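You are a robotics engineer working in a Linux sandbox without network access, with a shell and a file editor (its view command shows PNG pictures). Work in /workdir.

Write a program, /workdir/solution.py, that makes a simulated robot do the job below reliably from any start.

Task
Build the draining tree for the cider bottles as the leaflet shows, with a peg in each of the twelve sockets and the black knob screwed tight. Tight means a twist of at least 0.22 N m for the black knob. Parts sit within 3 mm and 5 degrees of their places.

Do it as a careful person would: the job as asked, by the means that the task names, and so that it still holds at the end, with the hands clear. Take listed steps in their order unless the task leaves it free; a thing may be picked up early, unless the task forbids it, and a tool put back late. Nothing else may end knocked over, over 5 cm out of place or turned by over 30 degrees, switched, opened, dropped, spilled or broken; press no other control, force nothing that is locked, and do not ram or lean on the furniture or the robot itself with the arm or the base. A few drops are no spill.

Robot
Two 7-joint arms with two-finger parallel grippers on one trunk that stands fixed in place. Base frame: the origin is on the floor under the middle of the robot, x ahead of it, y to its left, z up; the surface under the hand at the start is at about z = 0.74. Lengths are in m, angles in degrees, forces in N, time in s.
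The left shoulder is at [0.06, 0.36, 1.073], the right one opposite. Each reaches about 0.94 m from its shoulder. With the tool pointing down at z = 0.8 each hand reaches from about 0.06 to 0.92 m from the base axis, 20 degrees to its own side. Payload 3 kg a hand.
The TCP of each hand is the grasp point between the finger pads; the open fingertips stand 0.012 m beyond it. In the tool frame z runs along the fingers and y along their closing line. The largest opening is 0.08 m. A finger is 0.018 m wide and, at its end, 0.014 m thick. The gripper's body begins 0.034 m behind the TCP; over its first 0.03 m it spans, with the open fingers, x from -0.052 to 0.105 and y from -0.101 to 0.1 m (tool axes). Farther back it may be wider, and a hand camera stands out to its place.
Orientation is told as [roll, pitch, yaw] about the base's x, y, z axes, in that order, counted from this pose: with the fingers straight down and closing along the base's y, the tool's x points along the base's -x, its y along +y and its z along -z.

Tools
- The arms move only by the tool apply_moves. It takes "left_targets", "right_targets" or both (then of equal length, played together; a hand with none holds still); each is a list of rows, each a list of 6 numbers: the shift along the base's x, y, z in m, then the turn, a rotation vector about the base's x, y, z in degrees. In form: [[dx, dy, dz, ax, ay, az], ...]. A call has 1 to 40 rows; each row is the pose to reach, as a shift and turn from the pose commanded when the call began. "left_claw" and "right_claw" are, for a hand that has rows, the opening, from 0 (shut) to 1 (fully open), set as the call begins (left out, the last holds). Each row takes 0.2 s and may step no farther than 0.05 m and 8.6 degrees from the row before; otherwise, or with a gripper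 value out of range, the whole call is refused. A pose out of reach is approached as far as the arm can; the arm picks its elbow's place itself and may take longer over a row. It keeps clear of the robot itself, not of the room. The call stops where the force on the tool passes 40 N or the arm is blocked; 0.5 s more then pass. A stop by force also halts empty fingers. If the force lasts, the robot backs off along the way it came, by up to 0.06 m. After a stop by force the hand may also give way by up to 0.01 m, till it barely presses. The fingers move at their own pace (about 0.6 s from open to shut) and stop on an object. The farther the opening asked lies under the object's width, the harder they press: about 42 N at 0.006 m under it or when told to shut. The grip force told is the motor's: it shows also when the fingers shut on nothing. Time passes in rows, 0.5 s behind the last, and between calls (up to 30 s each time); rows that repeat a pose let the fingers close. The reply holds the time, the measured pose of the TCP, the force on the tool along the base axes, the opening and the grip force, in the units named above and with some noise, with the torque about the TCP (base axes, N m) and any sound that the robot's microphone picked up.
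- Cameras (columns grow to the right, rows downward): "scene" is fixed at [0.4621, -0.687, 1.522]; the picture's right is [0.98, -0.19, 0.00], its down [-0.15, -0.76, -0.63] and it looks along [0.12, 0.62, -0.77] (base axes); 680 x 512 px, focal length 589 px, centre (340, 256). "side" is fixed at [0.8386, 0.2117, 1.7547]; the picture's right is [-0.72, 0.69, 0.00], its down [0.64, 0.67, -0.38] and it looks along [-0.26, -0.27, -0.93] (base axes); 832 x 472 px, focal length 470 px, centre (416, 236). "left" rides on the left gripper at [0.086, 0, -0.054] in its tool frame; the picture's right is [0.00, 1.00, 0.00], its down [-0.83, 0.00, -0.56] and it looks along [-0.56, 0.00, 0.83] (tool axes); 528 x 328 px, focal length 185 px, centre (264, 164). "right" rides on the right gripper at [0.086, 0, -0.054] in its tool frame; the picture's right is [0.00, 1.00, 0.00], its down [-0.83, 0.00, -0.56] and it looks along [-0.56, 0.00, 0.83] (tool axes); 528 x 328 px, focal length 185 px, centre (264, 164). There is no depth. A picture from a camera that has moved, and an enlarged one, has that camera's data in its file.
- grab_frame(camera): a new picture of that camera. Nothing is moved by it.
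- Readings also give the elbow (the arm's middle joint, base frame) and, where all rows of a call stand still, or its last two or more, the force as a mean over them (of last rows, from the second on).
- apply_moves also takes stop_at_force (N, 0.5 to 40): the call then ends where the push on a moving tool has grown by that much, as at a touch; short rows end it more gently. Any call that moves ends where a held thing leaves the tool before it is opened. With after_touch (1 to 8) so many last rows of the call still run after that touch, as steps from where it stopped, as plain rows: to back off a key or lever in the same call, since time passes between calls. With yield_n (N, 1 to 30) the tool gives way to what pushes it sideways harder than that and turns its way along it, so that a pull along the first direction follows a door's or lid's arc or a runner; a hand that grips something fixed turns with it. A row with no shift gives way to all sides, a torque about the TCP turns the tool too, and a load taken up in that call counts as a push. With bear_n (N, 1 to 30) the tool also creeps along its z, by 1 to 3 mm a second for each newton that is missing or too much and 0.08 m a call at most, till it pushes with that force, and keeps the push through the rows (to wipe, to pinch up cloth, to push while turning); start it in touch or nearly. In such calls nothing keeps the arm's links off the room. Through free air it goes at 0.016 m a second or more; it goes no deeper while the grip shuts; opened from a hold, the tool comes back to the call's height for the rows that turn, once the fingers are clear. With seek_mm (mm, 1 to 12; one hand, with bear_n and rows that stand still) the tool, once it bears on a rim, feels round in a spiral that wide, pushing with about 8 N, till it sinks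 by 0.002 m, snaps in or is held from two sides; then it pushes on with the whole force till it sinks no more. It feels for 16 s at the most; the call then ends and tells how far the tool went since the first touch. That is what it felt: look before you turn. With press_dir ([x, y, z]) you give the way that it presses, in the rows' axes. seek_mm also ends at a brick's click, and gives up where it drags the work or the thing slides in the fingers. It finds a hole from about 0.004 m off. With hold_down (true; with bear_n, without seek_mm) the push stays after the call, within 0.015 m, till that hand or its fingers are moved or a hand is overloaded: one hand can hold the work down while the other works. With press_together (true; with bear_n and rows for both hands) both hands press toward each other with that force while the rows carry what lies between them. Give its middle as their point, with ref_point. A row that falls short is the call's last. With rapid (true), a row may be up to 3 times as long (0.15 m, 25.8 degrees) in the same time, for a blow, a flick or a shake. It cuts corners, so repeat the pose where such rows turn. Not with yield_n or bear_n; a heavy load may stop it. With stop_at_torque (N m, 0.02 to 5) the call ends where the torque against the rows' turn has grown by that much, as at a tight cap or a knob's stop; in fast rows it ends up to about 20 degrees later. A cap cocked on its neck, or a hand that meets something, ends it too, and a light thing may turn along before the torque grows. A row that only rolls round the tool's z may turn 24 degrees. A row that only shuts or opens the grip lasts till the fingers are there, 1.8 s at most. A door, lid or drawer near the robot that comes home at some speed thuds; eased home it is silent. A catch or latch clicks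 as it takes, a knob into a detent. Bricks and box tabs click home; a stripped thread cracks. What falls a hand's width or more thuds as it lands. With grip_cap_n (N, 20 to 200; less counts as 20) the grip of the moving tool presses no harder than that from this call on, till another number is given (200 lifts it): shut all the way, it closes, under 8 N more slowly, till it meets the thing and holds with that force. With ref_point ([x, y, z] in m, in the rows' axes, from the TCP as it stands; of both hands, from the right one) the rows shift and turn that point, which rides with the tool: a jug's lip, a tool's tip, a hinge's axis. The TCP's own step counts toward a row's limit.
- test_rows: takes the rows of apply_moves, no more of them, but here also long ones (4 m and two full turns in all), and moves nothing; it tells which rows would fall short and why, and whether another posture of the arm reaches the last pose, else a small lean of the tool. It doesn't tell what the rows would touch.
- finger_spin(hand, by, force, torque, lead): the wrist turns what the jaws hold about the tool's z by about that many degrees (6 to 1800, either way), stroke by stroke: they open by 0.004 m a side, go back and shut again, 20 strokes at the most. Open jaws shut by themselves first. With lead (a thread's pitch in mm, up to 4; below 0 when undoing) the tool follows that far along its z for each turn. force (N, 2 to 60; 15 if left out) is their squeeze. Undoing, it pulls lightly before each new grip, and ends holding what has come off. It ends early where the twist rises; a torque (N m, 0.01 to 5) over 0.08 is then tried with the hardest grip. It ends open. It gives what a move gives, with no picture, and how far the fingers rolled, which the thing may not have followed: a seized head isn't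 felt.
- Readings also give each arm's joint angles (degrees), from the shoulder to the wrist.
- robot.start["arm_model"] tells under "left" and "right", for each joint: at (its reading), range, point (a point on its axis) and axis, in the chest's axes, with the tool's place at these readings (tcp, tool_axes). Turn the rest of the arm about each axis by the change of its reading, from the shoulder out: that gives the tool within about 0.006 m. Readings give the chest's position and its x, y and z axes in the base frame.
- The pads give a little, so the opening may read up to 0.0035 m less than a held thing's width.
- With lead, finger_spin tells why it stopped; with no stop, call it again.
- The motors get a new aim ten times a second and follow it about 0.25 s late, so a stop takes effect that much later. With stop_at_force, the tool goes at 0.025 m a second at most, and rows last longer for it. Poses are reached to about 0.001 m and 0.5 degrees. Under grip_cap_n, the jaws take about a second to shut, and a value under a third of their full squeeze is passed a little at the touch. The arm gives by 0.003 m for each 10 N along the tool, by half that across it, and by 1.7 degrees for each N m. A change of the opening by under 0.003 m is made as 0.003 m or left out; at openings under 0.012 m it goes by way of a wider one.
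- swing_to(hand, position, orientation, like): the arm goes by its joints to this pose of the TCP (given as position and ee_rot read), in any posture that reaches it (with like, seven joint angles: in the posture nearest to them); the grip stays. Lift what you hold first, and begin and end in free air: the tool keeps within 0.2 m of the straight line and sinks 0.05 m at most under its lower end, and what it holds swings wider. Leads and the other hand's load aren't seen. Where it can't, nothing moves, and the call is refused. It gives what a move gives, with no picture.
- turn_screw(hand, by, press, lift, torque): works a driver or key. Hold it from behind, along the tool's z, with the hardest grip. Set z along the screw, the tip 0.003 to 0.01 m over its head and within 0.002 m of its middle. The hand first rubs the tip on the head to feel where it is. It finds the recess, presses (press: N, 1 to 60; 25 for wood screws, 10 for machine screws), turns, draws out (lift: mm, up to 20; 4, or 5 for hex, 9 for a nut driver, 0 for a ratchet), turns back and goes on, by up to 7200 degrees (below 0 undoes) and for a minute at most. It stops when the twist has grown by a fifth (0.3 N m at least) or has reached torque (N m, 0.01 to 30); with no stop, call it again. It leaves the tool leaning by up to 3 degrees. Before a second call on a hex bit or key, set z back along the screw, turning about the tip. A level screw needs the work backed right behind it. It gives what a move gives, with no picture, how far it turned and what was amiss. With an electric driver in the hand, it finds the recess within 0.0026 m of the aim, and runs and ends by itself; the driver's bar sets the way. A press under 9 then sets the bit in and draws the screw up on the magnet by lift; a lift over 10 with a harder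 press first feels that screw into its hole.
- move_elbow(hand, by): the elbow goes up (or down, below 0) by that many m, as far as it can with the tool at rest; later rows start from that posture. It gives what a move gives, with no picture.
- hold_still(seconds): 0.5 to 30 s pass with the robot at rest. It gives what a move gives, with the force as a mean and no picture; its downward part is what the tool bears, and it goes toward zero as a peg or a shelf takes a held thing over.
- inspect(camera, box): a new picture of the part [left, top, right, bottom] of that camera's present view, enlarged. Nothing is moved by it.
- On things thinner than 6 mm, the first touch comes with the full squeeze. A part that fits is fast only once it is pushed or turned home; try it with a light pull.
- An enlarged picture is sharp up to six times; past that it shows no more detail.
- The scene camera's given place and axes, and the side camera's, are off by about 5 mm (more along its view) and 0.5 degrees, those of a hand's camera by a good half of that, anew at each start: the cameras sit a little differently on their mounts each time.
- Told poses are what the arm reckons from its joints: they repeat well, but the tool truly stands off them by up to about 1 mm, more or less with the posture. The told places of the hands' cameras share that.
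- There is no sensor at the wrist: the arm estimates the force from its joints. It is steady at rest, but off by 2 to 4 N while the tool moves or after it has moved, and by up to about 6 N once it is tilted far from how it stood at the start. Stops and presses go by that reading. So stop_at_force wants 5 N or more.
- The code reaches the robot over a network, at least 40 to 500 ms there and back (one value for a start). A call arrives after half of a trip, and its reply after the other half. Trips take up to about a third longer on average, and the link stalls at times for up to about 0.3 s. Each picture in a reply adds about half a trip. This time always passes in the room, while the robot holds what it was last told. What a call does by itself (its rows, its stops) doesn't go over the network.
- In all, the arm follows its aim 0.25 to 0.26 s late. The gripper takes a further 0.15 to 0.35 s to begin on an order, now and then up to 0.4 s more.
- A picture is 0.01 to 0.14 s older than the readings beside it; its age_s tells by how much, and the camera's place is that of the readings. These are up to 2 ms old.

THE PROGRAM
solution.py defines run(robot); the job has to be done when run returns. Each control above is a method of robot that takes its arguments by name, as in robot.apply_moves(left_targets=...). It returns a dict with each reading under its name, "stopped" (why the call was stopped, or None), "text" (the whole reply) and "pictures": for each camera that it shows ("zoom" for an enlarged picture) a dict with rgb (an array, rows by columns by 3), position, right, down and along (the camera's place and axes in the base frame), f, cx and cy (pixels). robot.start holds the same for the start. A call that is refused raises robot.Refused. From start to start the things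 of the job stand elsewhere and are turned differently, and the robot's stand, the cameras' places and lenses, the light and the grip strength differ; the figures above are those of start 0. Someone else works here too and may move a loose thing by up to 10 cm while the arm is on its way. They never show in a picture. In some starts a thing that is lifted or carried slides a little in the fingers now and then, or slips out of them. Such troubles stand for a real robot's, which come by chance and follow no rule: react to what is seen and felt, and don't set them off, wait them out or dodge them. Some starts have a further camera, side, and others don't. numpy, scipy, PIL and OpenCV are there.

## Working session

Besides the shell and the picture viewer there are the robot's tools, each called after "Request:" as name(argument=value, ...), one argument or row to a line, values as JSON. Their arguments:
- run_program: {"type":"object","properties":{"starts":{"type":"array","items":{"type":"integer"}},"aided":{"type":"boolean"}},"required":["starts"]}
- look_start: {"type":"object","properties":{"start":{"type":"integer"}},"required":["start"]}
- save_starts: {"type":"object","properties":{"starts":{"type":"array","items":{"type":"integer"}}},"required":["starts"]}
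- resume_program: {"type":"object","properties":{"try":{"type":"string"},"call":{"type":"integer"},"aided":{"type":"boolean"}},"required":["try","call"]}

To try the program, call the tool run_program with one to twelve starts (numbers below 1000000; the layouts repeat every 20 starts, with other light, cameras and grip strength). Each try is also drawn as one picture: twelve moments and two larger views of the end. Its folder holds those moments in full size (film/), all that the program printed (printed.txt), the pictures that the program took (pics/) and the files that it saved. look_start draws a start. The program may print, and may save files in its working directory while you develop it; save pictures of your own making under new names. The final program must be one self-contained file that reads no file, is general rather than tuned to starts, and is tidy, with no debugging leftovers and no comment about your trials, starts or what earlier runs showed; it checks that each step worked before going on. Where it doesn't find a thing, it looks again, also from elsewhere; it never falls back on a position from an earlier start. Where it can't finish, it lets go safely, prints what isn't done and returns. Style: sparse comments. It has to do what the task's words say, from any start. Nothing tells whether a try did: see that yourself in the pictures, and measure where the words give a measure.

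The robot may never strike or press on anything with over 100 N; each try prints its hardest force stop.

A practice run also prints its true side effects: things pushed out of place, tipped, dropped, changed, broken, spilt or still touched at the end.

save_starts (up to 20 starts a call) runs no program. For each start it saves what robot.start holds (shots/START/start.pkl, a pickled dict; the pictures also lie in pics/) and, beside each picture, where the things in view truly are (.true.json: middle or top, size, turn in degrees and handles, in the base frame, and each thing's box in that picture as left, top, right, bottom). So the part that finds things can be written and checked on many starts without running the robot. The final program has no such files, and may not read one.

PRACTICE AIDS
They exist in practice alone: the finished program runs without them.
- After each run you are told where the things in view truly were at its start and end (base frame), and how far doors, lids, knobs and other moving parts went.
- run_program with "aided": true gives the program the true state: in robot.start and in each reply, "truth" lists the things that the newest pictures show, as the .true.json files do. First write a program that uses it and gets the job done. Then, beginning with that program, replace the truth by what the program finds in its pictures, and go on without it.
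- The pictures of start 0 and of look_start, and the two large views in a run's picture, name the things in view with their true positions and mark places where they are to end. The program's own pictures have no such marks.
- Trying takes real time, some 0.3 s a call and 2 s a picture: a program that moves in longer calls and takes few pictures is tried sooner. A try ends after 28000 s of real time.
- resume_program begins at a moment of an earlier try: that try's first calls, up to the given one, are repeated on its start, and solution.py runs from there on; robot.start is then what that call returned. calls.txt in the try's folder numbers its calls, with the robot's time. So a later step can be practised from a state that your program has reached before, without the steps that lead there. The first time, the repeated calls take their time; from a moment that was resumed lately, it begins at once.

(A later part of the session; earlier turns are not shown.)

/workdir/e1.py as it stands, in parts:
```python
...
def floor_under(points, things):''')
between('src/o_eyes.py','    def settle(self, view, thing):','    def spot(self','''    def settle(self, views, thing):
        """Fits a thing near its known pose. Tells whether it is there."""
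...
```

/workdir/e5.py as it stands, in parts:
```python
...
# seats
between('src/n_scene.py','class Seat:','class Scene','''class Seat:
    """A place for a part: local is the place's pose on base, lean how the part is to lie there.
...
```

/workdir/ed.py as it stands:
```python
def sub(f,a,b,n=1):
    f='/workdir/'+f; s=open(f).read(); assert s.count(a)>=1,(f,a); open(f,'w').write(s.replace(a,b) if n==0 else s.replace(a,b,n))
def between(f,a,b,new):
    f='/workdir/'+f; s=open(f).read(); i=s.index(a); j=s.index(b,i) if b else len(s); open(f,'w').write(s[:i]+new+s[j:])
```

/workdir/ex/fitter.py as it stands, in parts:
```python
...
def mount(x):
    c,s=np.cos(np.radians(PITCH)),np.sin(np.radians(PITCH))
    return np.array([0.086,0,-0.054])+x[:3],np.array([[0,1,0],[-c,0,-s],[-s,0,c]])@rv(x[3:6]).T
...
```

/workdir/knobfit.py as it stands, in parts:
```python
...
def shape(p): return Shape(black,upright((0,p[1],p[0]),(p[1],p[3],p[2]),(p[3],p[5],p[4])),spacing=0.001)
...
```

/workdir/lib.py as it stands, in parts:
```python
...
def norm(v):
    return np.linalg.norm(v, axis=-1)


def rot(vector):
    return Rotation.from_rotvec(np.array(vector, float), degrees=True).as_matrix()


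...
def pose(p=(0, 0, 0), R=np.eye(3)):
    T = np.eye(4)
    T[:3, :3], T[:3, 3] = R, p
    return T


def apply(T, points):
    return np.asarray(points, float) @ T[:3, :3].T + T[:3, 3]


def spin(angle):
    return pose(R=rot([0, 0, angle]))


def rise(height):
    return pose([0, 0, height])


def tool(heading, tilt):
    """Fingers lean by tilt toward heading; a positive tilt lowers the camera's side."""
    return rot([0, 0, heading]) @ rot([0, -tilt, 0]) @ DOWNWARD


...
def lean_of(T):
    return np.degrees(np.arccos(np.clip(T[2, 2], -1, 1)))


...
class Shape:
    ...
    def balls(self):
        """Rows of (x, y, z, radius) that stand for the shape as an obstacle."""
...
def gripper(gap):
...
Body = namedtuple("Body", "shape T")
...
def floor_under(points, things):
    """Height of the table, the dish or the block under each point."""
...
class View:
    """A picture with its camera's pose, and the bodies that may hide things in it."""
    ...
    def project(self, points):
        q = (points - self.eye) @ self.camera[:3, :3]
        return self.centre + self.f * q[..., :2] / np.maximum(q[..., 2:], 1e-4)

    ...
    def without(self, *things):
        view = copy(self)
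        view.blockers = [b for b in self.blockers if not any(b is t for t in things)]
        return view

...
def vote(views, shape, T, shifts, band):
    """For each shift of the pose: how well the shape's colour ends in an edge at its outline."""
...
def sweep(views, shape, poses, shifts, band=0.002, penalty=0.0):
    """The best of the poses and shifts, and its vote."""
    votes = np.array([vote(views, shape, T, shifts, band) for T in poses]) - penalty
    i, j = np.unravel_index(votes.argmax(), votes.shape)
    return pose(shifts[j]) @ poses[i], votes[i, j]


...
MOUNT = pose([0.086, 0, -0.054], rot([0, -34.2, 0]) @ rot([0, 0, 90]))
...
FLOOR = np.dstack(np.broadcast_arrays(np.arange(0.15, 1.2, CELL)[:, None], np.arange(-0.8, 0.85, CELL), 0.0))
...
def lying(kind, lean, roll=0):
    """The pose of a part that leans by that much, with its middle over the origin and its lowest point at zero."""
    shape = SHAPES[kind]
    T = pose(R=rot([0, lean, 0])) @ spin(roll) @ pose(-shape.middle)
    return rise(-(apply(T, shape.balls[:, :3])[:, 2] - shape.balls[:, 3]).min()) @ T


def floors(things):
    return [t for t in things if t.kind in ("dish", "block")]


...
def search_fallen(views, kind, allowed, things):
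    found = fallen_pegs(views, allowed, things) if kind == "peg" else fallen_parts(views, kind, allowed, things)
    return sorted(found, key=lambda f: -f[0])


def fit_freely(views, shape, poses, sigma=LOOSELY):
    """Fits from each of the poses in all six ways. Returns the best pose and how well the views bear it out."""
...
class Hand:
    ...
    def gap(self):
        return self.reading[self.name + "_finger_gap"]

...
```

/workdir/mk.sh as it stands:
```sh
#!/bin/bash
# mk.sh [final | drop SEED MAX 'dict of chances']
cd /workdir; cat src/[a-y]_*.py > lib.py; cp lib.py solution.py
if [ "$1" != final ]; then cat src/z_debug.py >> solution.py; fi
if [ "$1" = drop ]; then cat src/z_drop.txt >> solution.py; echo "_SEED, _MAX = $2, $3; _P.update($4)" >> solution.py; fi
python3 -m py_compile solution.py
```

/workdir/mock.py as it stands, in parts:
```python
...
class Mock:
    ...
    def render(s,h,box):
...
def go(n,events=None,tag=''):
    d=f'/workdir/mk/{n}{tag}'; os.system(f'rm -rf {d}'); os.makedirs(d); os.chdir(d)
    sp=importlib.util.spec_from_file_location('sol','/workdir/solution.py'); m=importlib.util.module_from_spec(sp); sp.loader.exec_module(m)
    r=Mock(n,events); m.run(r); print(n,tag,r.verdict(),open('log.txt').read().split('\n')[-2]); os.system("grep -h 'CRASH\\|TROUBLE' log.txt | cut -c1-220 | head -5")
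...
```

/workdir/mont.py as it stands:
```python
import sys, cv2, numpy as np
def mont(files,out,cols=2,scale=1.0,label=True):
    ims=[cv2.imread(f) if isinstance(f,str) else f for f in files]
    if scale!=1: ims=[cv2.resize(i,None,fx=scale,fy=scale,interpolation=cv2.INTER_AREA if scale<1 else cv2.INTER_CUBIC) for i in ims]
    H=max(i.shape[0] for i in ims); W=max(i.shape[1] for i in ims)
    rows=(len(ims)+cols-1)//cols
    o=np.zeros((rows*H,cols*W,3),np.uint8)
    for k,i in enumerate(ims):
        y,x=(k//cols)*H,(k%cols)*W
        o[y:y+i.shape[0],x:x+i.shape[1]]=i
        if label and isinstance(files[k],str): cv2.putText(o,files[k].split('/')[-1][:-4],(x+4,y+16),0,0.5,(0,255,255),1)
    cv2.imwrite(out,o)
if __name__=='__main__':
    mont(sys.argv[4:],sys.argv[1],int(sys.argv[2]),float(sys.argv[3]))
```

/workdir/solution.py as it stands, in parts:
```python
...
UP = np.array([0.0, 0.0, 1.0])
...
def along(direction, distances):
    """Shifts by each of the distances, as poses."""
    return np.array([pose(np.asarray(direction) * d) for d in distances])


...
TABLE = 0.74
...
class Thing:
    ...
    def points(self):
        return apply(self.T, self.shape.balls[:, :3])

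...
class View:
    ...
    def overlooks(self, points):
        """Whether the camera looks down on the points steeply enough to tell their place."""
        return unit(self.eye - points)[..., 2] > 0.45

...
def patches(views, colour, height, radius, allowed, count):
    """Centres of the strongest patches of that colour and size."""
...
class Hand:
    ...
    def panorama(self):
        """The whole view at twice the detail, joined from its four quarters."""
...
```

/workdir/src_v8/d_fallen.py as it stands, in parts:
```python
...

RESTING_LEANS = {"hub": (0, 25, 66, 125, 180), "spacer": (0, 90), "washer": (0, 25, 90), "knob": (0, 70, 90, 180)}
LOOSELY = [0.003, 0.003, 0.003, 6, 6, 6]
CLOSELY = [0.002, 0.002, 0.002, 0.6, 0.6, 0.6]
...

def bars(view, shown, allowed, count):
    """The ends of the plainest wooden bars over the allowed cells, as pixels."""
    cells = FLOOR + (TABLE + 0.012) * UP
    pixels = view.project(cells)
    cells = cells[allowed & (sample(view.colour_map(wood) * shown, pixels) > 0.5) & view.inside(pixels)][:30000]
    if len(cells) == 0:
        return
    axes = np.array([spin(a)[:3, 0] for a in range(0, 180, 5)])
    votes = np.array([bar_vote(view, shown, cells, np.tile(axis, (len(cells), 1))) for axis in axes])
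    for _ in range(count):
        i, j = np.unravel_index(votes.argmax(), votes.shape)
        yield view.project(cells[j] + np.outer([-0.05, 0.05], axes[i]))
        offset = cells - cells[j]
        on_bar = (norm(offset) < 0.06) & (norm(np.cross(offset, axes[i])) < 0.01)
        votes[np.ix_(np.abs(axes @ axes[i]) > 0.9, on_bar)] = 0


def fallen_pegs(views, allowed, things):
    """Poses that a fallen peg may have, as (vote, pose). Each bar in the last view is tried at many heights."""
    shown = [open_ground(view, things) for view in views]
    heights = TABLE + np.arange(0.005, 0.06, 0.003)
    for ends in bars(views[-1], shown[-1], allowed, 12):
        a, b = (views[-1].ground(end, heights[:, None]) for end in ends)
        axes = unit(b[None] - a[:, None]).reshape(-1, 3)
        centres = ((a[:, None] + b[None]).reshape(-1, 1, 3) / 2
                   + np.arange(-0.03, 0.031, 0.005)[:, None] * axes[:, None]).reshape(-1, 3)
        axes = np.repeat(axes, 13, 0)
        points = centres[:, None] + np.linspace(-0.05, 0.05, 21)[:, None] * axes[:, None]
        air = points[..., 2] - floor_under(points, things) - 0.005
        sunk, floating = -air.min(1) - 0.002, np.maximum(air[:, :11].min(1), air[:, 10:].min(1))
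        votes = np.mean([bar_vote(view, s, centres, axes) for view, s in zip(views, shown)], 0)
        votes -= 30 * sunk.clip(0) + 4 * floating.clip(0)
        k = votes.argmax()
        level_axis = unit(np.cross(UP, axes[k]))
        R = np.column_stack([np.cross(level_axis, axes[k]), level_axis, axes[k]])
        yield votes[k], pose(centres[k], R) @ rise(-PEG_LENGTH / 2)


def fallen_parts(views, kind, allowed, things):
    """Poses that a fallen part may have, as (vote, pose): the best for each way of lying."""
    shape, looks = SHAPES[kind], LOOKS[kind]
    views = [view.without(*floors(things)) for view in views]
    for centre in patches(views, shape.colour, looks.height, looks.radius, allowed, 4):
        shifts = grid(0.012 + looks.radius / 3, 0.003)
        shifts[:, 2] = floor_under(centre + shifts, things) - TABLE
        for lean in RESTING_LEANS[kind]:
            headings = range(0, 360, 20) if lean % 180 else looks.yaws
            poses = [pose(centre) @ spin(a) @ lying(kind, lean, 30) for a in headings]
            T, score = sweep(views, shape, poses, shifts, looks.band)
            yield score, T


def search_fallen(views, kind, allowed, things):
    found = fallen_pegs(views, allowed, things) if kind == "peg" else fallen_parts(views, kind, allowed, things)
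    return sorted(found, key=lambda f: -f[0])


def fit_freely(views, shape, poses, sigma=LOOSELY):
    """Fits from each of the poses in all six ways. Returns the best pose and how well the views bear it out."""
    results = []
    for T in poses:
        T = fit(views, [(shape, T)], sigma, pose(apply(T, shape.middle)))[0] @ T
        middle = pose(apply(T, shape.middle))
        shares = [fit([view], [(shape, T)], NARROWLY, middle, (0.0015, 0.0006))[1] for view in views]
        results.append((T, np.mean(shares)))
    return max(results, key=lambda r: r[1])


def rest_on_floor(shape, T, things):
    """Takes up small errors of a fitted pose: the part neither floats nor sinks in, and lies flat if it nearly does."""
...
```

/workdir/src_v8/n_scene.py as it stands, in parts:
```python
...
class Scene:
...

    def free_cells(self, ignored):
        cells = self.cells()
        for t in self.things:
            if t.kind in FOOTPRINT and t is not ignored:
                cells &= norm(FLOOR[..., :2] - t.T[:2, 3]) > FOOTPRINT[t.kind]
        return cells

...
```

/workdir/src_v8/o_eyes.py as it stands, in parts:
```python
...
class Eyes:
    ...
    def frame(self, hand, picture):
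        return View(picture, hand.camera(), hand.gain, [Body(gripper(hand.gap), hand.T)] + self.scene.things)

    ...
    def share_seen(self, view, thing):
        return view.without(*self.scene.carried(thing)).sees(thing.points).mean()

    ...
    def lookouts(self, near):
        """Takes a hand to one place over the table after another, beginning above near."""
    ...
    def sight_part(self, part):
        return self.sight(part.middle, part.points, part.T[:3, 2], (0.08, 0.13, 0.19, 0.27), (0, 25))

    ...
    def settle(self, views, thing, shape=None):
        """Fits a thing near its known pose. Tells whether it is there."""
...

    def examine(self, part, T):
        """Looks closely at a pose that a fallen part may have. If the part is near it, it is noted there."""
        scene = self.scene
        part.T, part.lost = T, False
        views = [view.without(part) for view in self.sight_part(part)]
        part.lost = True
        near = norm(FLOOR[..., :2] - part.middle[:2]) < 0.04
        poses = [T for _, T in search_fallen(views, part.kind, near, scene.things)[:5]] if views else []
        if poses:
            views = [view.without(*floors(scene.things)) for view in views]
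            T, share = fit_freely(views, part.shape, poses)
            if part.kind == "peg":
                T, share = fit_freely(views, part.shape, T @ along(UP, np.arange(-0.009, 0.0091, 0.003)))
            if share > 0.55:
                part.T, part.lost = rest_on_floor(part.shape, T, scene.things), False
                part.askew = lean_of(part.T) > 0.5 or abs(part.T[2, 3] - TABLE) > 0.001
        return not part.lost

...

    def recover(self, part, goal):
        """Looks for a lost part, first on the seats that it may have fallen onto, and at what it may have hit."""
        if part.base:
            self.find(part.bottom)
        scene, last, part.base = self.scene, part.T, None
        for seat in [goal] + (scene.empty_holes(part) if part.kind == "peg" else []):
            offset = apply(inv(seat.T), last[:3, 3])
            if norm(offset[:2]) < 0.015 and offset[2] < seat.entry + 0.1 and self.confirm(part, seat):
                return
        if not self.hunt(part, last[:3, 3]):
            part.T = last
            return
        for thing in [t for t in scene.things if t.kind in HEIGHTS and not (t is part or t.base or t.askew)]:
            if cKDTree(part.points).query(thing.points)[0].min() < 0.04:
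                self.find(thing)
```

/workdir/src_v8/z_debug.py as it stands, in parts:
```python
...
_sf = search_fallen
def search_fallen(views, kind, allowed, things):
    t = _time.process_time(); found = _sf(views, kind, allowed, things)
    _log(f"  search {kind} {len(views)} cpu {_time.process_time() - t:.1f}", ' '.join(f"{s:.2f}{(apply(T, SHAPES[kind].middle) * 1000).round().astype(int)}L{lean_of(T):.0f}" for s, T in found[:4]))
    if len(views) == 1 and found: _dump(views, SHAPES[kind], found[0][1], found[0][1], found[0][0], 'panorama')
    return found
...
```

View /workdir/v/a.png

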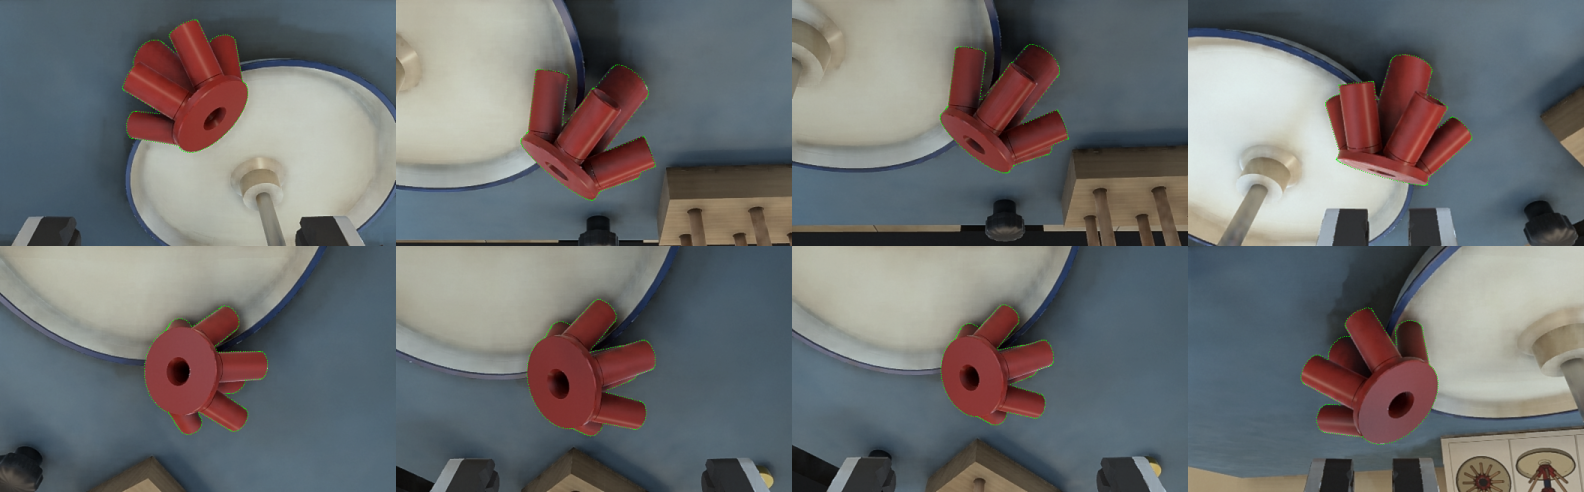

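```bash
cd /workdir && cat ed.py && cat > t33.py <<'EOF'
# synthetic: parts in arbitrary poses near the dish, two close views
import sys,time
from mock import *
import t32x
np.set_printoptions(precision=1,suppress=True,linewidth=200)
class M(Mock):
    def T(s,h): return s.Tt
def case(kind,rng,m,lift):
    p=[t for t in m.th if t.kind==kind][0]; S=p.shape; others=[t for t in m.th if t is not p]; c=m.dish.T[:3,3]
    tree=cKDTree(np.vstack([t.points for t in others if t.kind!='dish']))
    while True:
        r=rng.uniform(0.05,0.15); a=rng.uniform(0,6.3); R=Rotation.random(random_state=rng.integers(1e9)).as_matrix()
        p.T=pose(c+[r*np.cos(a),r*np.sin(a),0],R)@pose(-S.middle); P=p.points
        p.T=rise(-(P[:,2]-S.balls[:,3]-floor_under(P,others)).min()+rng.uniform(0,lift))@p.T
        if tree.query(p.points)[0].min()>0.004: break
    mid=p.middle+np.append(rng.normal(0,0.004,2),-rng.uniform(0,lift)); V=[]; a=rng.uniform(0,360); m.gap['left']=0.08; m.mount['left']=MOUNT
    for b in (a,a+90):
        m.Tt=pose(mid,tool(b,0))@rise(-rng.choice([0.08,0.13])); v=View(m.start['pictures']['left'],m.Tt@MOUNT); px=v.project(p.points); bd=v.f*0.025/norm(mid-v.eye)
        lo,hi=px.min(0)-bd,px.max(0)+bd; half=min(max(((hi-lo)/v.size).max(),1/6),1)*v.size/2; ce=np.clip((lo+hi)/2,half,v.size-half)
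        V.append(View(m.render('left',[*(ce-half),*(ce+half)]),m.Tt@MOUNT,1.0,[Body(gripper(0.08),m.Tt)]+others))
    return p,others,V,mid
if __name__=='__main__':
  for kind in sys.argv[2:]:
    rng=np.random.default_rng(1); m=M(3); res=[]
    for k in range(int(sys.argv[1])):
        p,others,V,mid=case(kind,rng,m,0.006)
        F=search_fallen(V,kind,norm(FLOOR[...,:2]-mid[:2])<0.04,others)[:5]; V=[v.without(*floors(others)) for v in V]; row=[]
        for f in (lambda T:T, lambda T:t32x.climb(V,p.shape,T)):
            if not F: row.append(0); continue
            T,s=fit_freely(V,p.shape,[f(T) for _,T in F]); d=norm(apply(T,p.shape.middle)-p.middle); dot=T[:3,2]@p.T[:3,2]
            ok=d<0.002 and (abs(dot) if kind in('washer','spacer') else dot)>np.cos(np.radians(6))
            row.append(0 if s<0.55 else 1 if ok else -1)
        res.append(row+[lean_of(p.T)])
    res=np.array(res); print(kind,'old ok/wrong',(res[:,0]==1).sum(),(res[:,0]==-1).sum(),'new',(res[:,1]==1).sum(),(res[:,1]==-1).sum(),'of',len(res),'leans failing',res[res[:,1]!=1,2],flush=True)
EOF
cat > t32x.py <<'EOF'
from lib import *
CUBE=np.array(list(np.ndindex(5,5,5)))-2
def climb(views, shape, T):
    for angle, step in ((20,0.004),(20,0.004),(12,0.003),(12,0.003),(6,0.002),(6,0.002)):
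        turns=[pose(shape.middle,rot(angle*e))@pose(-shape.middle) for e in CUBE if np.abs(e).sum()<2]
        T,_=sweep(views,shape,T@np.array(turns),step*CUBE,step)
    return T
EOF
export OMP_NUM_THREADS=1 OPENBLAS_NUM_THREADS=1; (timeout 560 python3 t33.py 40 hub & timeout 560 python3 t33.py 30 knob spacer washer; wait)
```

```text
def sub(f,a,b,n=1):
    f='/workdir/'+f; s=open(f).read(); assert s.count(a)>=1,(f,a); open(f,'w').write(s.replace(a,b) if n==0 else s.replace(a,b,n))
def between(f,a,b,new):
    f='/workdir/'+f; s=open(f).read(); i=s.index(a); j=s.index(b,i) if b else len(s); open(f,'w').write(s[:i]+new+s[j:])
knob old ok/wrong 10 6 new 22 3 of 30 leans failing [ 97.6 135.5 140.8  31.1 129.7 116.1 125.5 164.4]
spacer old ok/wrong 5 2 new 28 0 of 30 leans failing [42.1 31.1]
hub old ok/wrong 12 0 new 37 0 of 40 leans failing [31.1 83.5 84.3]
washer old ok/wrong 7 9 new 29 0 of 30 leans failing [31.1]
```

```bash
cd /workdir && python3 - <<'EOF'
from ed import *
sub('src/d_fallen.py','''RESTING_LEANS = {"hub": (0, 25, 66, 125, 180), "spacer": (0, 90), "washer": (0, 25, 90), "knob": (0, 70, 90, 180)}
''','''RESTING_LEANS = {"hub": (0, 25, 66, 95, 125, 150, 180), "spacer": (0, 45, 90), "washer": (0, 25, 90),
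                 "knob": (0, 35, 70, 105, 140, 180)}
CUBE = np.array(list(np.ndindex(5, 5, 5))) - 2
''')
sub('src/d_fallen.py','''def fit_freely(''','''def climb(views, shape, T):
    """Turns and shifts a rough pose in ever finer steps, each time to the best vote."""
    for angle, step in 2 * [(20, 0.004)] + 2 * [(12, 0.003)] + 2 * [(6, 0.002)]:
        turns = [pose(shape.middle, rot(angle * axis)) @ pose(-shape.middle) for axis in CUBE[norm(CUBE) <= 1]]
        T = sweep(views, shape, T @ np.array(turns), step * CUBE, step)[0]
    return T


def fit_freely(''')
EOF
./mk.sh; export OMP_NUM_THREADS=1 OPENBLAS_NUM_THREADS=1; sed -i 's/t32x.climb/climb/; s/,others)\[:5\]/,others)[:8]/' t33.py; (timeout 560 python3 t33.py 40 hub & timeout 560 python3 t33.py 30 knob spacer washer; wait); ls runs | tail -50 | grep 036; grep -h DROP runs/036*/log.txt
```

```text
knob old ok/wrong 18 4 new 27 0 of 30 leans failing [ 31.1 116.1  73.6]
spacer old ok/wrong 19 3 new 29 0 of 30 leans failing [31.1]
036_start0
036_start1
036_start13
036_start15
036_start2
036_start3
036_start5
036_start6
036_start8
036_start9
[659|319] DROP peg over the dish at [ 568.5 -117.9 1007.8]
[286|188] DROP hub over the dish at [ 507.4   14.9 1052.9]
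[717|315] DROP peg over the dish at [ 422.2  196.8 1007.3]
[540|331] DROP knob over the dish at [ 533.5   37.2 1019.3]
[408|237] DROP knob over the dish at [ 668.9  -42.9 1018.2]
[264|149] DROP peg over the dish at [485.  198.5 898. ]
[644|265] DROP peg over the dish at [ 492.3  207.2 1006.5]
[605|285] DROP peg over the dish at [ 473.1  151.7 1007.6]
[391|217] DROP washer over the dish at [ 550.9   50.5 1009.9]
[268|175] DROP spacer over the dish at [ 433.8  126.4 1035. ]
```

```bash
cd /workdir && export OMP_NUM_THREADS=1 OPENBLAS_NUM_THREADS=1; (timeout 900 python3 t33.py 30 hub > /tmp/hub33.txt 2>&1 &) ; for s in 1 9; do grep -A14 DROP runs/036_start$s/log.txt | cut -c1-200; done; ls runs/036_start1/pics | grep png | awk -F_ '$1>225' | head -30 | tr '\n' ' '; echo;  ls runs/036_start9/pics | grep png | awk -F_ '$1>205' | head -30 | tr '\n' ' '
```

```text
[286|188] DROP hub over the dish at [ 507.4   14.9 1052.9]
[291|190] advance: TROUBLE the hub has slipped out of the fingers
[297|194]   fit#61 measure_rod rod share 0.97 d[-0.4  0.2  0. ] r[0. 0. 0.] at[499.5  54.3 740. ] L0 truth[-0.5  0.3  0. ]
[306|203]   fit#62 settle block share 0.97 d[-0.8  0.1 -0. ] r[-0.  -0.1 -0.1] at[554.8 325.8 740. ] L0
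[306|203]   fit#63 settle block share 1.00 d[ 0.3 -1.  -0. ] r[-0.   0.1 -0.1] at[ 511.8 -249.4  740. ] L0
[306|203]   search hub 1 cpu 3.2 0.57[517  27 781]L180 0.55[535  15 784]L66 0.54[526  15 778]L125 0.54[514  33 781]L0
[306|203]   fit#64 panorama hub share 0.57 d[0. 0. 0.] r[0. 0. 0.] at[517.   27.  813.8] L180
[322|207]   search hub 2 cpu 5.9 0.40[532  33 778]L125 0.37[520  41 778]L125 0.36[505  26 784]L66 0.35[535  57 784]L66
[322|207]   fit#65 examine hub share 0.34 d[29.7  0.2  8.8] r[-44.4 -40.   -0.5] at[504.7  59.  771.1] L68
[333|211]   search hub 2 cpu 2.0 0.39[480  49 778]L125 0.38[486  49 788]L25 0.37[480  49 784]L66 0.35[492  49 781]L180
[333|211]   fit#66 examine hub share 0.31 d[ 9.2 -9.1 49.2] r[-145.    35.1   43.8] at[474.1  45.4 758.6] L21
[341|217]   fit#67 settle block share 0.98 d[-0.1  0.8  0. ] r[0. 0. 0.] at[553.9 324.3 740. ] L0
[341|217]   fit#68 settle block share 0.84 d[-0.  -0.5 -0. ] r[-0.1  0.1 -0. ] at[ 511.3 -249.3  740. ] L0
[341|217]   search hub 1 cpu 4.8 0.59[512  -4 778]L125 0.58[509   2 781]L0 0.57[509   2 784]L66 0.57[509 -22 784]L66
[341|217]   fit#69 panorama hub share 0.59 d[0. 0. 0.] r[-0.  0.  0.] at[498.5  19.4 797.1] L125
[268|175] DROP spacer over the dish at [ 433.8  126.4 1035. ]
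[272|177] advance: TROUBLE the spacer has slipped out of the fingers
[277|181]   fit#56 measure_rod rod share 0.94 d[-0.4 -0.2  0.1] r[-0.1  0.1 -0. ] at[469.  107.4 740.1] L0 truth[ 0.2 -0.3  0.1]
[280|187]   fit#57 settle block share 0.92 d[-1.  -0.4 -0. ] r[-0.  -0.  -0.2] at[ 474.1 -115.4  740. ] L0
[280|187]   fit#58 settle block share 0.91 d[ 0.4  0.5 -0. ] r[0.  0.  0.2] at[492.4 337.6 740. ] L0
[280|187]   search spacer 1 cpu 0.8 0.78[446  89 770]L0 0.70[446  98 761]L90 0.66[444 103 761]L90 0.56[444 115 770]L0
[280|187]   fit#59 panorama spacer share 0.78 d[0. 0. 0.] r[0. 0. 0.] at[446.   88.9 747.8] L0
[299|195]   search spacer 2 cpu 0.1 
[314|202]   search spacer 2 cpu 0.1 
[322|211]   fit#60 settle block share 0.94 d[-0.4  0.5 -0. ] r[-0.  -0.1 -0.2] at[ 472.9 -114.9  740. ] L0
[322|211]   fit#61 settle block share 0.81 d[-0.1  0.5  0. ] r[ 0.   0.  -0.3] at[492.9 338.  740. ] L0
[322|211]   search spacer 1 cpu 0.6 0.78[427  83 761]L90 0.77[426  84 761]L90 0.60[438 105 770]L0 0.36[430  83 770]L0
[322|211]   fit#62 panorama spacer share 0.78 d[ 0. -0.  0.] r[ 0. -0.  0.] at[423.2  60.8 760.8] L90
[339|218]   search spacer 2 cpu 0.1 
[357|226]   search spacer 2 cpu 0.1 
226_zoom.png 228_zoom.png 234_left.png 235_zoom.png 236_zoom.png 237_zoom.png 238_zoom.png 240_zoom.png 243_zoom.png 245_zoom.png 247_zoom.png 250_left.png 251_zoom.png 252_zoom.png 253_zoom.png 254_zoom.png 257_zoom.png 261_zoom.png 264_zoom.png 267_zoom.png 273_right.png 274_zoom.png 275_zoom.png 276_zoom.png 277_zoom.png 279_zoom.png 283_zoom.png 286_zoom.png 289_zoom.png 294_left.png 
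210_zoom.png 213_zoom.png 215_left.png 216_zoom.png 217_zoom.png 218_zoom.png 219_zoom.png 225_zoom.png 228_zoom.png 231_zoom.png 236_zoom.png 241_left.png 242_zoom.png 243_zoom.png 244_zoom.png 245_zoom.png 249_zoom.png 253_zoom.png 258_zoom.png 262_zoom.png 267_right.png 268_zoom.png 270_zoom.png 271_zoom.png 272_zoom.png 275_zoom.png 278_zoom.png 282_zoom.png 285_zoom.png 290_zoom.png 
```

```bash
cd /workdir && P=runs/036_start1/pics; Q=runs/036_start9/pics; python3 mont.py v/a.png 4 0.7 $P/228_zoom.png $P/234_left.png $P/240_zoom.png $P/243_zoom.png $P/245_zoom.png $P/247_zoom.png $P/257_zoom.png $P/261_zoom.png $Q/213_zoom.png $Q/215_left.png $Q/225_zoom.png $Q/228_zoom.png $Q/231_zoom.png $Q/236_zoom.png $Q/241_left.png $Q/249_zoom.png
```

```text
(no output)
```

View /workdir/v/a.png

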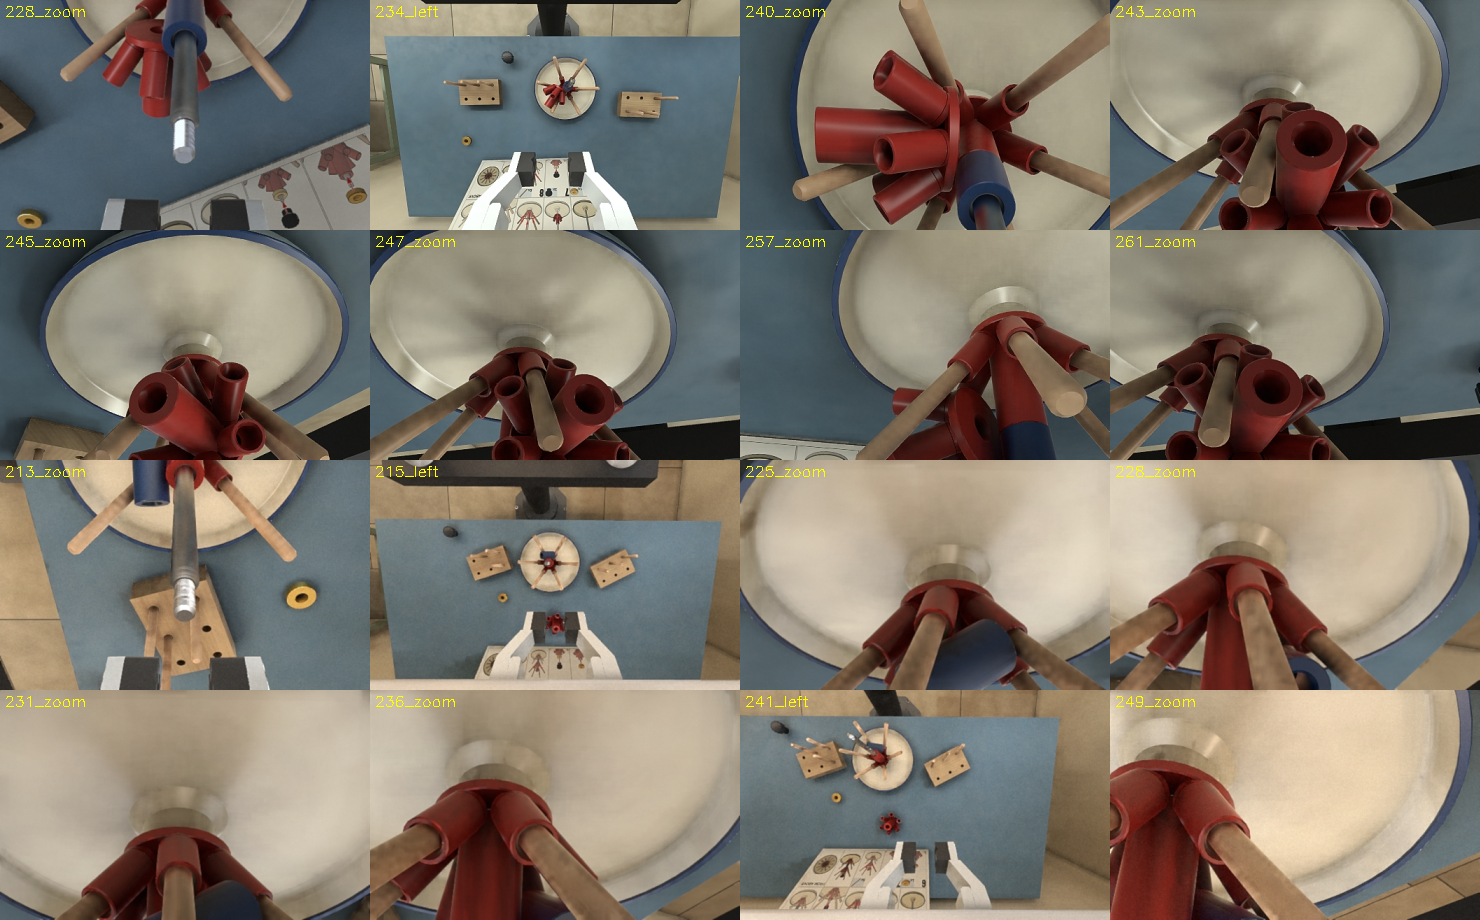

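```bash
cd /workdir && cat /tmp/hub33.txt; python3 - <<'EOF'
from ed import *
f='src/d_fallen.py'
sub(f,'''def bars(view, shown, allowed, count):''','''def bars(view, shown, allowed, perch, count):''')
sub(f,'''    cells = FLOOR + (TABLE + 0.012) * UP
''','''    cells = FLOOR + (TABLE + perch + 0.012) * UP
''')
sub(f,'def fallen_pegs(views, allowed, things):','def fallen_pegs(views, allowed, things, perch):')
sub(f,'heights = TABLE + np.arange(0.005, 0.06, 0.003)','heights = TABLE + perch + np.arange(0.005, 0.06, 0.003)')
sub(f,'bars(views[-1], shown[-1], allowed, 12)','bars(views[-1], shown[-1], allowed, perch, 12)')
sub(f,'air = points[..., 2] - floor_under(points, things) - 0.005','air = points[..., 2] - floor_under(points, things).clip(TABLE + perch) - 0.005')
sub(f,'def fallen_parts(views, kind, allowed, things):','def fallen_parts(views, kind, allowed, things, perch):')
sub(f,'patches(views, shape.colour, looks.height, looks.radius, allowed, 4)','patches(views, shape.colour, perch + looks.height, looks.radius, allowed, 4)')
sub(f,'shifts[:, 2] = floor_under(centre + shifts, things) - TABLE','shifts[:, 2] = (floor_under(centre + shifts, things) - TABLE).clip(perch)')
between(f,'def search_fallen(','def climb(','''def search_fallen(views, kind, allowed, things, perch):
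    """The likeliest poses first, for a part that lies at least perch above the table."""
    if kind == "peg":
        return sorted(fallen_pegs(views, allowed, things, perch), key=lambda f: -f[0])
    return sorted(fallen_parts(views, kind, allowed, things, perch), key=lambda f: -f[0])


''')
f='src/n_scene.py'
sub(f,'''    def free_cells(self, ignored):''','''    def perches(self):
        """Heights over the table at which a fallen part may lie, with their cells: also among a hub's sockets."""
        yield 0, self.cells(0.018)
        for hub in [t for t in self.stack if t.kind == "hub"]:
            yield hub.T[2, 3] + 0.038 - TABLE, norm(FLOOR[..., :2] - hub.T[:2, 3]) < 0.07

    def free_cells(self, ignored):''')
f='src/o_eyes.py'
between(f,'    def examine(','    def recover(','''    def examine(self, part, T, perch):
        """Looks closely at a pose that a fallen part may have. If the part is near it, it is noted there."""
        scene = self.scene
        part.T, part.lost = T, False
        views = [view.without(part) for view in self.sight_part(part)]
        part.lost = True
        near = norm(FLOOR[..., :2] - part.middle[:2]) < 0.04
        poses = [T for _, T in search_fallen(views, part.kind, near, scene.things, perch)[:8]] if views else []
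        if poses:
            views = [view.without(*floors(scene.things)) for view in views]
            T, share = fit_freely(views, part.shape, poses + [climb(views, part.shape, T) for T in poses])
            if part.kind == "peg":
                T, share = fit_freely(views, part.shape, T @ along(UP, np.arange(-0.009, 0.0091, 0.003)))
            if share > 0.55:
                part.T, part.lost = rest_on_floor(part.shape, T, scene.things), False
                part.askew = lean_of(part.T) > 0.5 or abs(part.T[2, 3] - TABLE) > 0.001
        return not part.lost

    def hunt(self, part, near):
        """Searches the table and the tree for a fallen part, beginning near that point. Tells whether it was found."""
        scene, tried = self.scene, list(part.dismissed)
        least = 0.45 if part.kind == "peg" else 0.15
        for hand in self.lookouts(near):
            view = self.frame(hand, hand.panorama())
            for block in [t for t in scene.things if t.kind == "block" and view.overlooks(t.middle)]:
                if self.share_seen(view, block) > 0.8:
                    self.settle([view], block)
            for perch, cells in scene.perches():
                found = search_fallen([view], part.kind, cells & view.overlooks(FLOOR + TABLE * UP), scene.things, perch)
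                found = [(score, apply(T, part.shape.middle), T) for score, T in found if score > least]
                for _, middle, T in sorted(found, key=lambda f: 0.3 * norm(f[1] - near) - f[0])[:1 if perch else 3]:
                    if sum(norm(middle - p) < 0.02 for p in tried) < 2:
                        tried.append(middle)
                        if self.examine(part, T, perch):
                            return True
        return False

''')
f='src/z_debug.py'
sub(f,'def search_fallen(views, kind, allowed, things):','def search_fallen(views, kind, allowed, things, perch):')
sub(f,'found = _sf(views, kind, allowed, things)','found = _sf(views, kind, allowed, things, perch)')
sub(f,'search {kind} {len(views)} cpu','search {kind} {len(views)} perch {perch:.2f} cpu')
EOF
./mk.sh; awk 'length>120' src/[a-y]_*.py; grep -n "_OVER" mk.sh runs/036_start1/solution.py | tail -3
```

```text
                found = search_fallen([view], part.kind, cells & view.overlooks(FLOOR + TABLE * UP), scene.things, perch)
runs/036_start1/solution.py:2102:        _AT['kind'], _AT['nth'] = _OVER[rng.integers(len(_OVER))]; _AT['rng'] = rng
runs/036_start1/solution.py:2112:_OVER = [('', 0)]
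runs/036_start1/solution.py:2114:_OVER = [('spacer',0),('washer',0),('knob',0),('peg',3),('peg',5),('peg',7),('peg',10),('hub',1)]
```

```bash
cd /workdir && python3 - <<'EOF'
from ed import *
f='src/o_eyes.py'
sub(f,'''                found = search_fallen([view], part.kind, cells & view.overlooks(FLOOR + TABLE * UP), scene.things, perch)
''','''                cells &= view.overlooks(FLOOR + TABLE * UP)
                found = search_fallen([view], part.kind, cells, scene.things, perch)
''')
EOF
./mk.sh; cat > t34.py <<'EOF'
# mock: hub at the rim as in start 96; parts caught in the crown
from mock import *
def rim():
    st=dict(done=False)
    def ev(s,h,what):
        p=s.held[h]
        if st['done'] or not p or p.kind!='hub' or what!='swing': return
        st['done']=True; s.held[h]=None; s.gap[h]=0.001; c=s.dish.T[:3,3]; others=[t for t in s.th if t is not p]; rng=s.rng
        tree=cKDTree(np.vstack([t.points for t in others if t.kind!='dish']))
        while True:
            a=rng.uniform(0,360); p.T=pose(c)@spin(a)@pose([0.118,0,0])@spin(rng.uniform(-60,60))@lying('hub',140,rng.uniform(0,60)); P=p.points
            p.T=rise(-(P[:,2]-p.shape.balls[:,3]-floor_under(P,others)).min())@p.T
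            if tree.query(p.points)[0].min()>0.02 and p.middle[0]>s.near+0.05: break
        print('  mock: hub at',p.middle)
    return ev
for n in sys.argv[1:]:
    go(int(n),rim(),'_rim'); sys.stdout.flush(); os.system("grep -h 'plan ASKEW\\|recover\\|NONE' log.txt | cut -c1-130")
EOF
export OMP_NUM_THREADS=1 OPENBLAS_NUM_THREADS=1; cat /tmp/hub33.txt; timeout 550 python3 t34.py 16 3 ; cat /tmp/hub33.txt
```

```text
Traceback (most recent call last):
  File "/workdir/t34.py", line 17, in <module>
    go(int(n),rim(),'_rim'); sys.stdout.flush(); os.system("grep -h 'plan ASKEW\\|recover\\|NONE' log.txt | cut -c1-130")
    ~~^^^^^^^^^^^^^^^^^^^^^
  File "/workdir/mock.py", line 118, in go
    r=Mock(n,events); m.run(r); print(n,tag,r.verdict(),open('log.txt').read().split('\n')[-2]); os.system("grep -h 'CRASH\\|TROUBLE' log.txt | cut -c1-220 | head -5")
  File "/workdir/mock.py", line 11, in __init__
    s.start=pickle.load(open(f'/workdir/shots/{n}/start.pkl','rb')); lay=pickle.load(open(f'/workdir/lay/{n}.pkl','rb')); s.near=lay['near']
                                                                                     ~~~~^^^^^^^^^^^^^^^^^^^^^^^^^^^^^^
FileNotFoundError: [Errno 2] No such file or directory: '/workdir/lay/16.pkl'
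```

```bash
cd /workdir && ls lay; export OMP_NUM_THREADS=1 OPENBLAS_NUM_THREADS=1; timeout 550 python3 t34.py 3 0 ; cat /tmp/hub33.txt; pgrep -af t33
```

```text
0.pkl
1.pkl
2.pkl
3.pkl
4.pkl
5.pkl
6.pkl
7.pkl
8.pkl
9.pkl
[32|37] bring: TROUBLE the hub has slipped out of the fingers
  mock: hub at [0.6 0.2 0.8]
the hub has slipped out of the fingers; trying again
3 _rim hub spacer hub washer knob pegs [6, 6] stagger 0.0 t=617 [617|371] real 121 cpu 118
[57|60] recover hub found L140 at[574.7 249.3 779. ] cpu 26.5
[57|60] plan ASKEW hub to dish left cost 9.82 tilt 105 lean 41 h 32 w 52 at[567.8 229.2 804.3] q[  -8.   12.    3.  140.   72.   4
[29|36] bring: TROUBLE the hub has slipped out of the fingers
  mock: hub at [ 0.6 -0.1  0.8]
the hub has slipped out of the fingers; trying again
0 _rim hub spacer hub washer knob pegs [6, 6] stagger 0.0 t=603 [603|365] real 120 cpu 235
[42|51] recover hub found L140 at[ 649.  -128.1  783.2] cpu 24.7
[42|51] plan ASKEW hub to dish right cost 9.19 tilt 105 lean 37 h 32 w 52 at[ 650.1 -106.9  808.5] q[   1.   36.    6.   99.   38.
13193 timeout 900 python3 t33.py 30 hub
```

```bash
cd /workdir; cat /tmp/hub33.txt; ./mk.sh drop 5 0 '{}' && echo "_OVER = [('spacer',0),('hub',1)]" >> solution.py; tail -3 solution.py
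```

```text
_OVER = [('', 0)]
_SEED, _MAX = 5, 0; _P.update({})
_OVER = [('spacer',0),('hub',1)]
```

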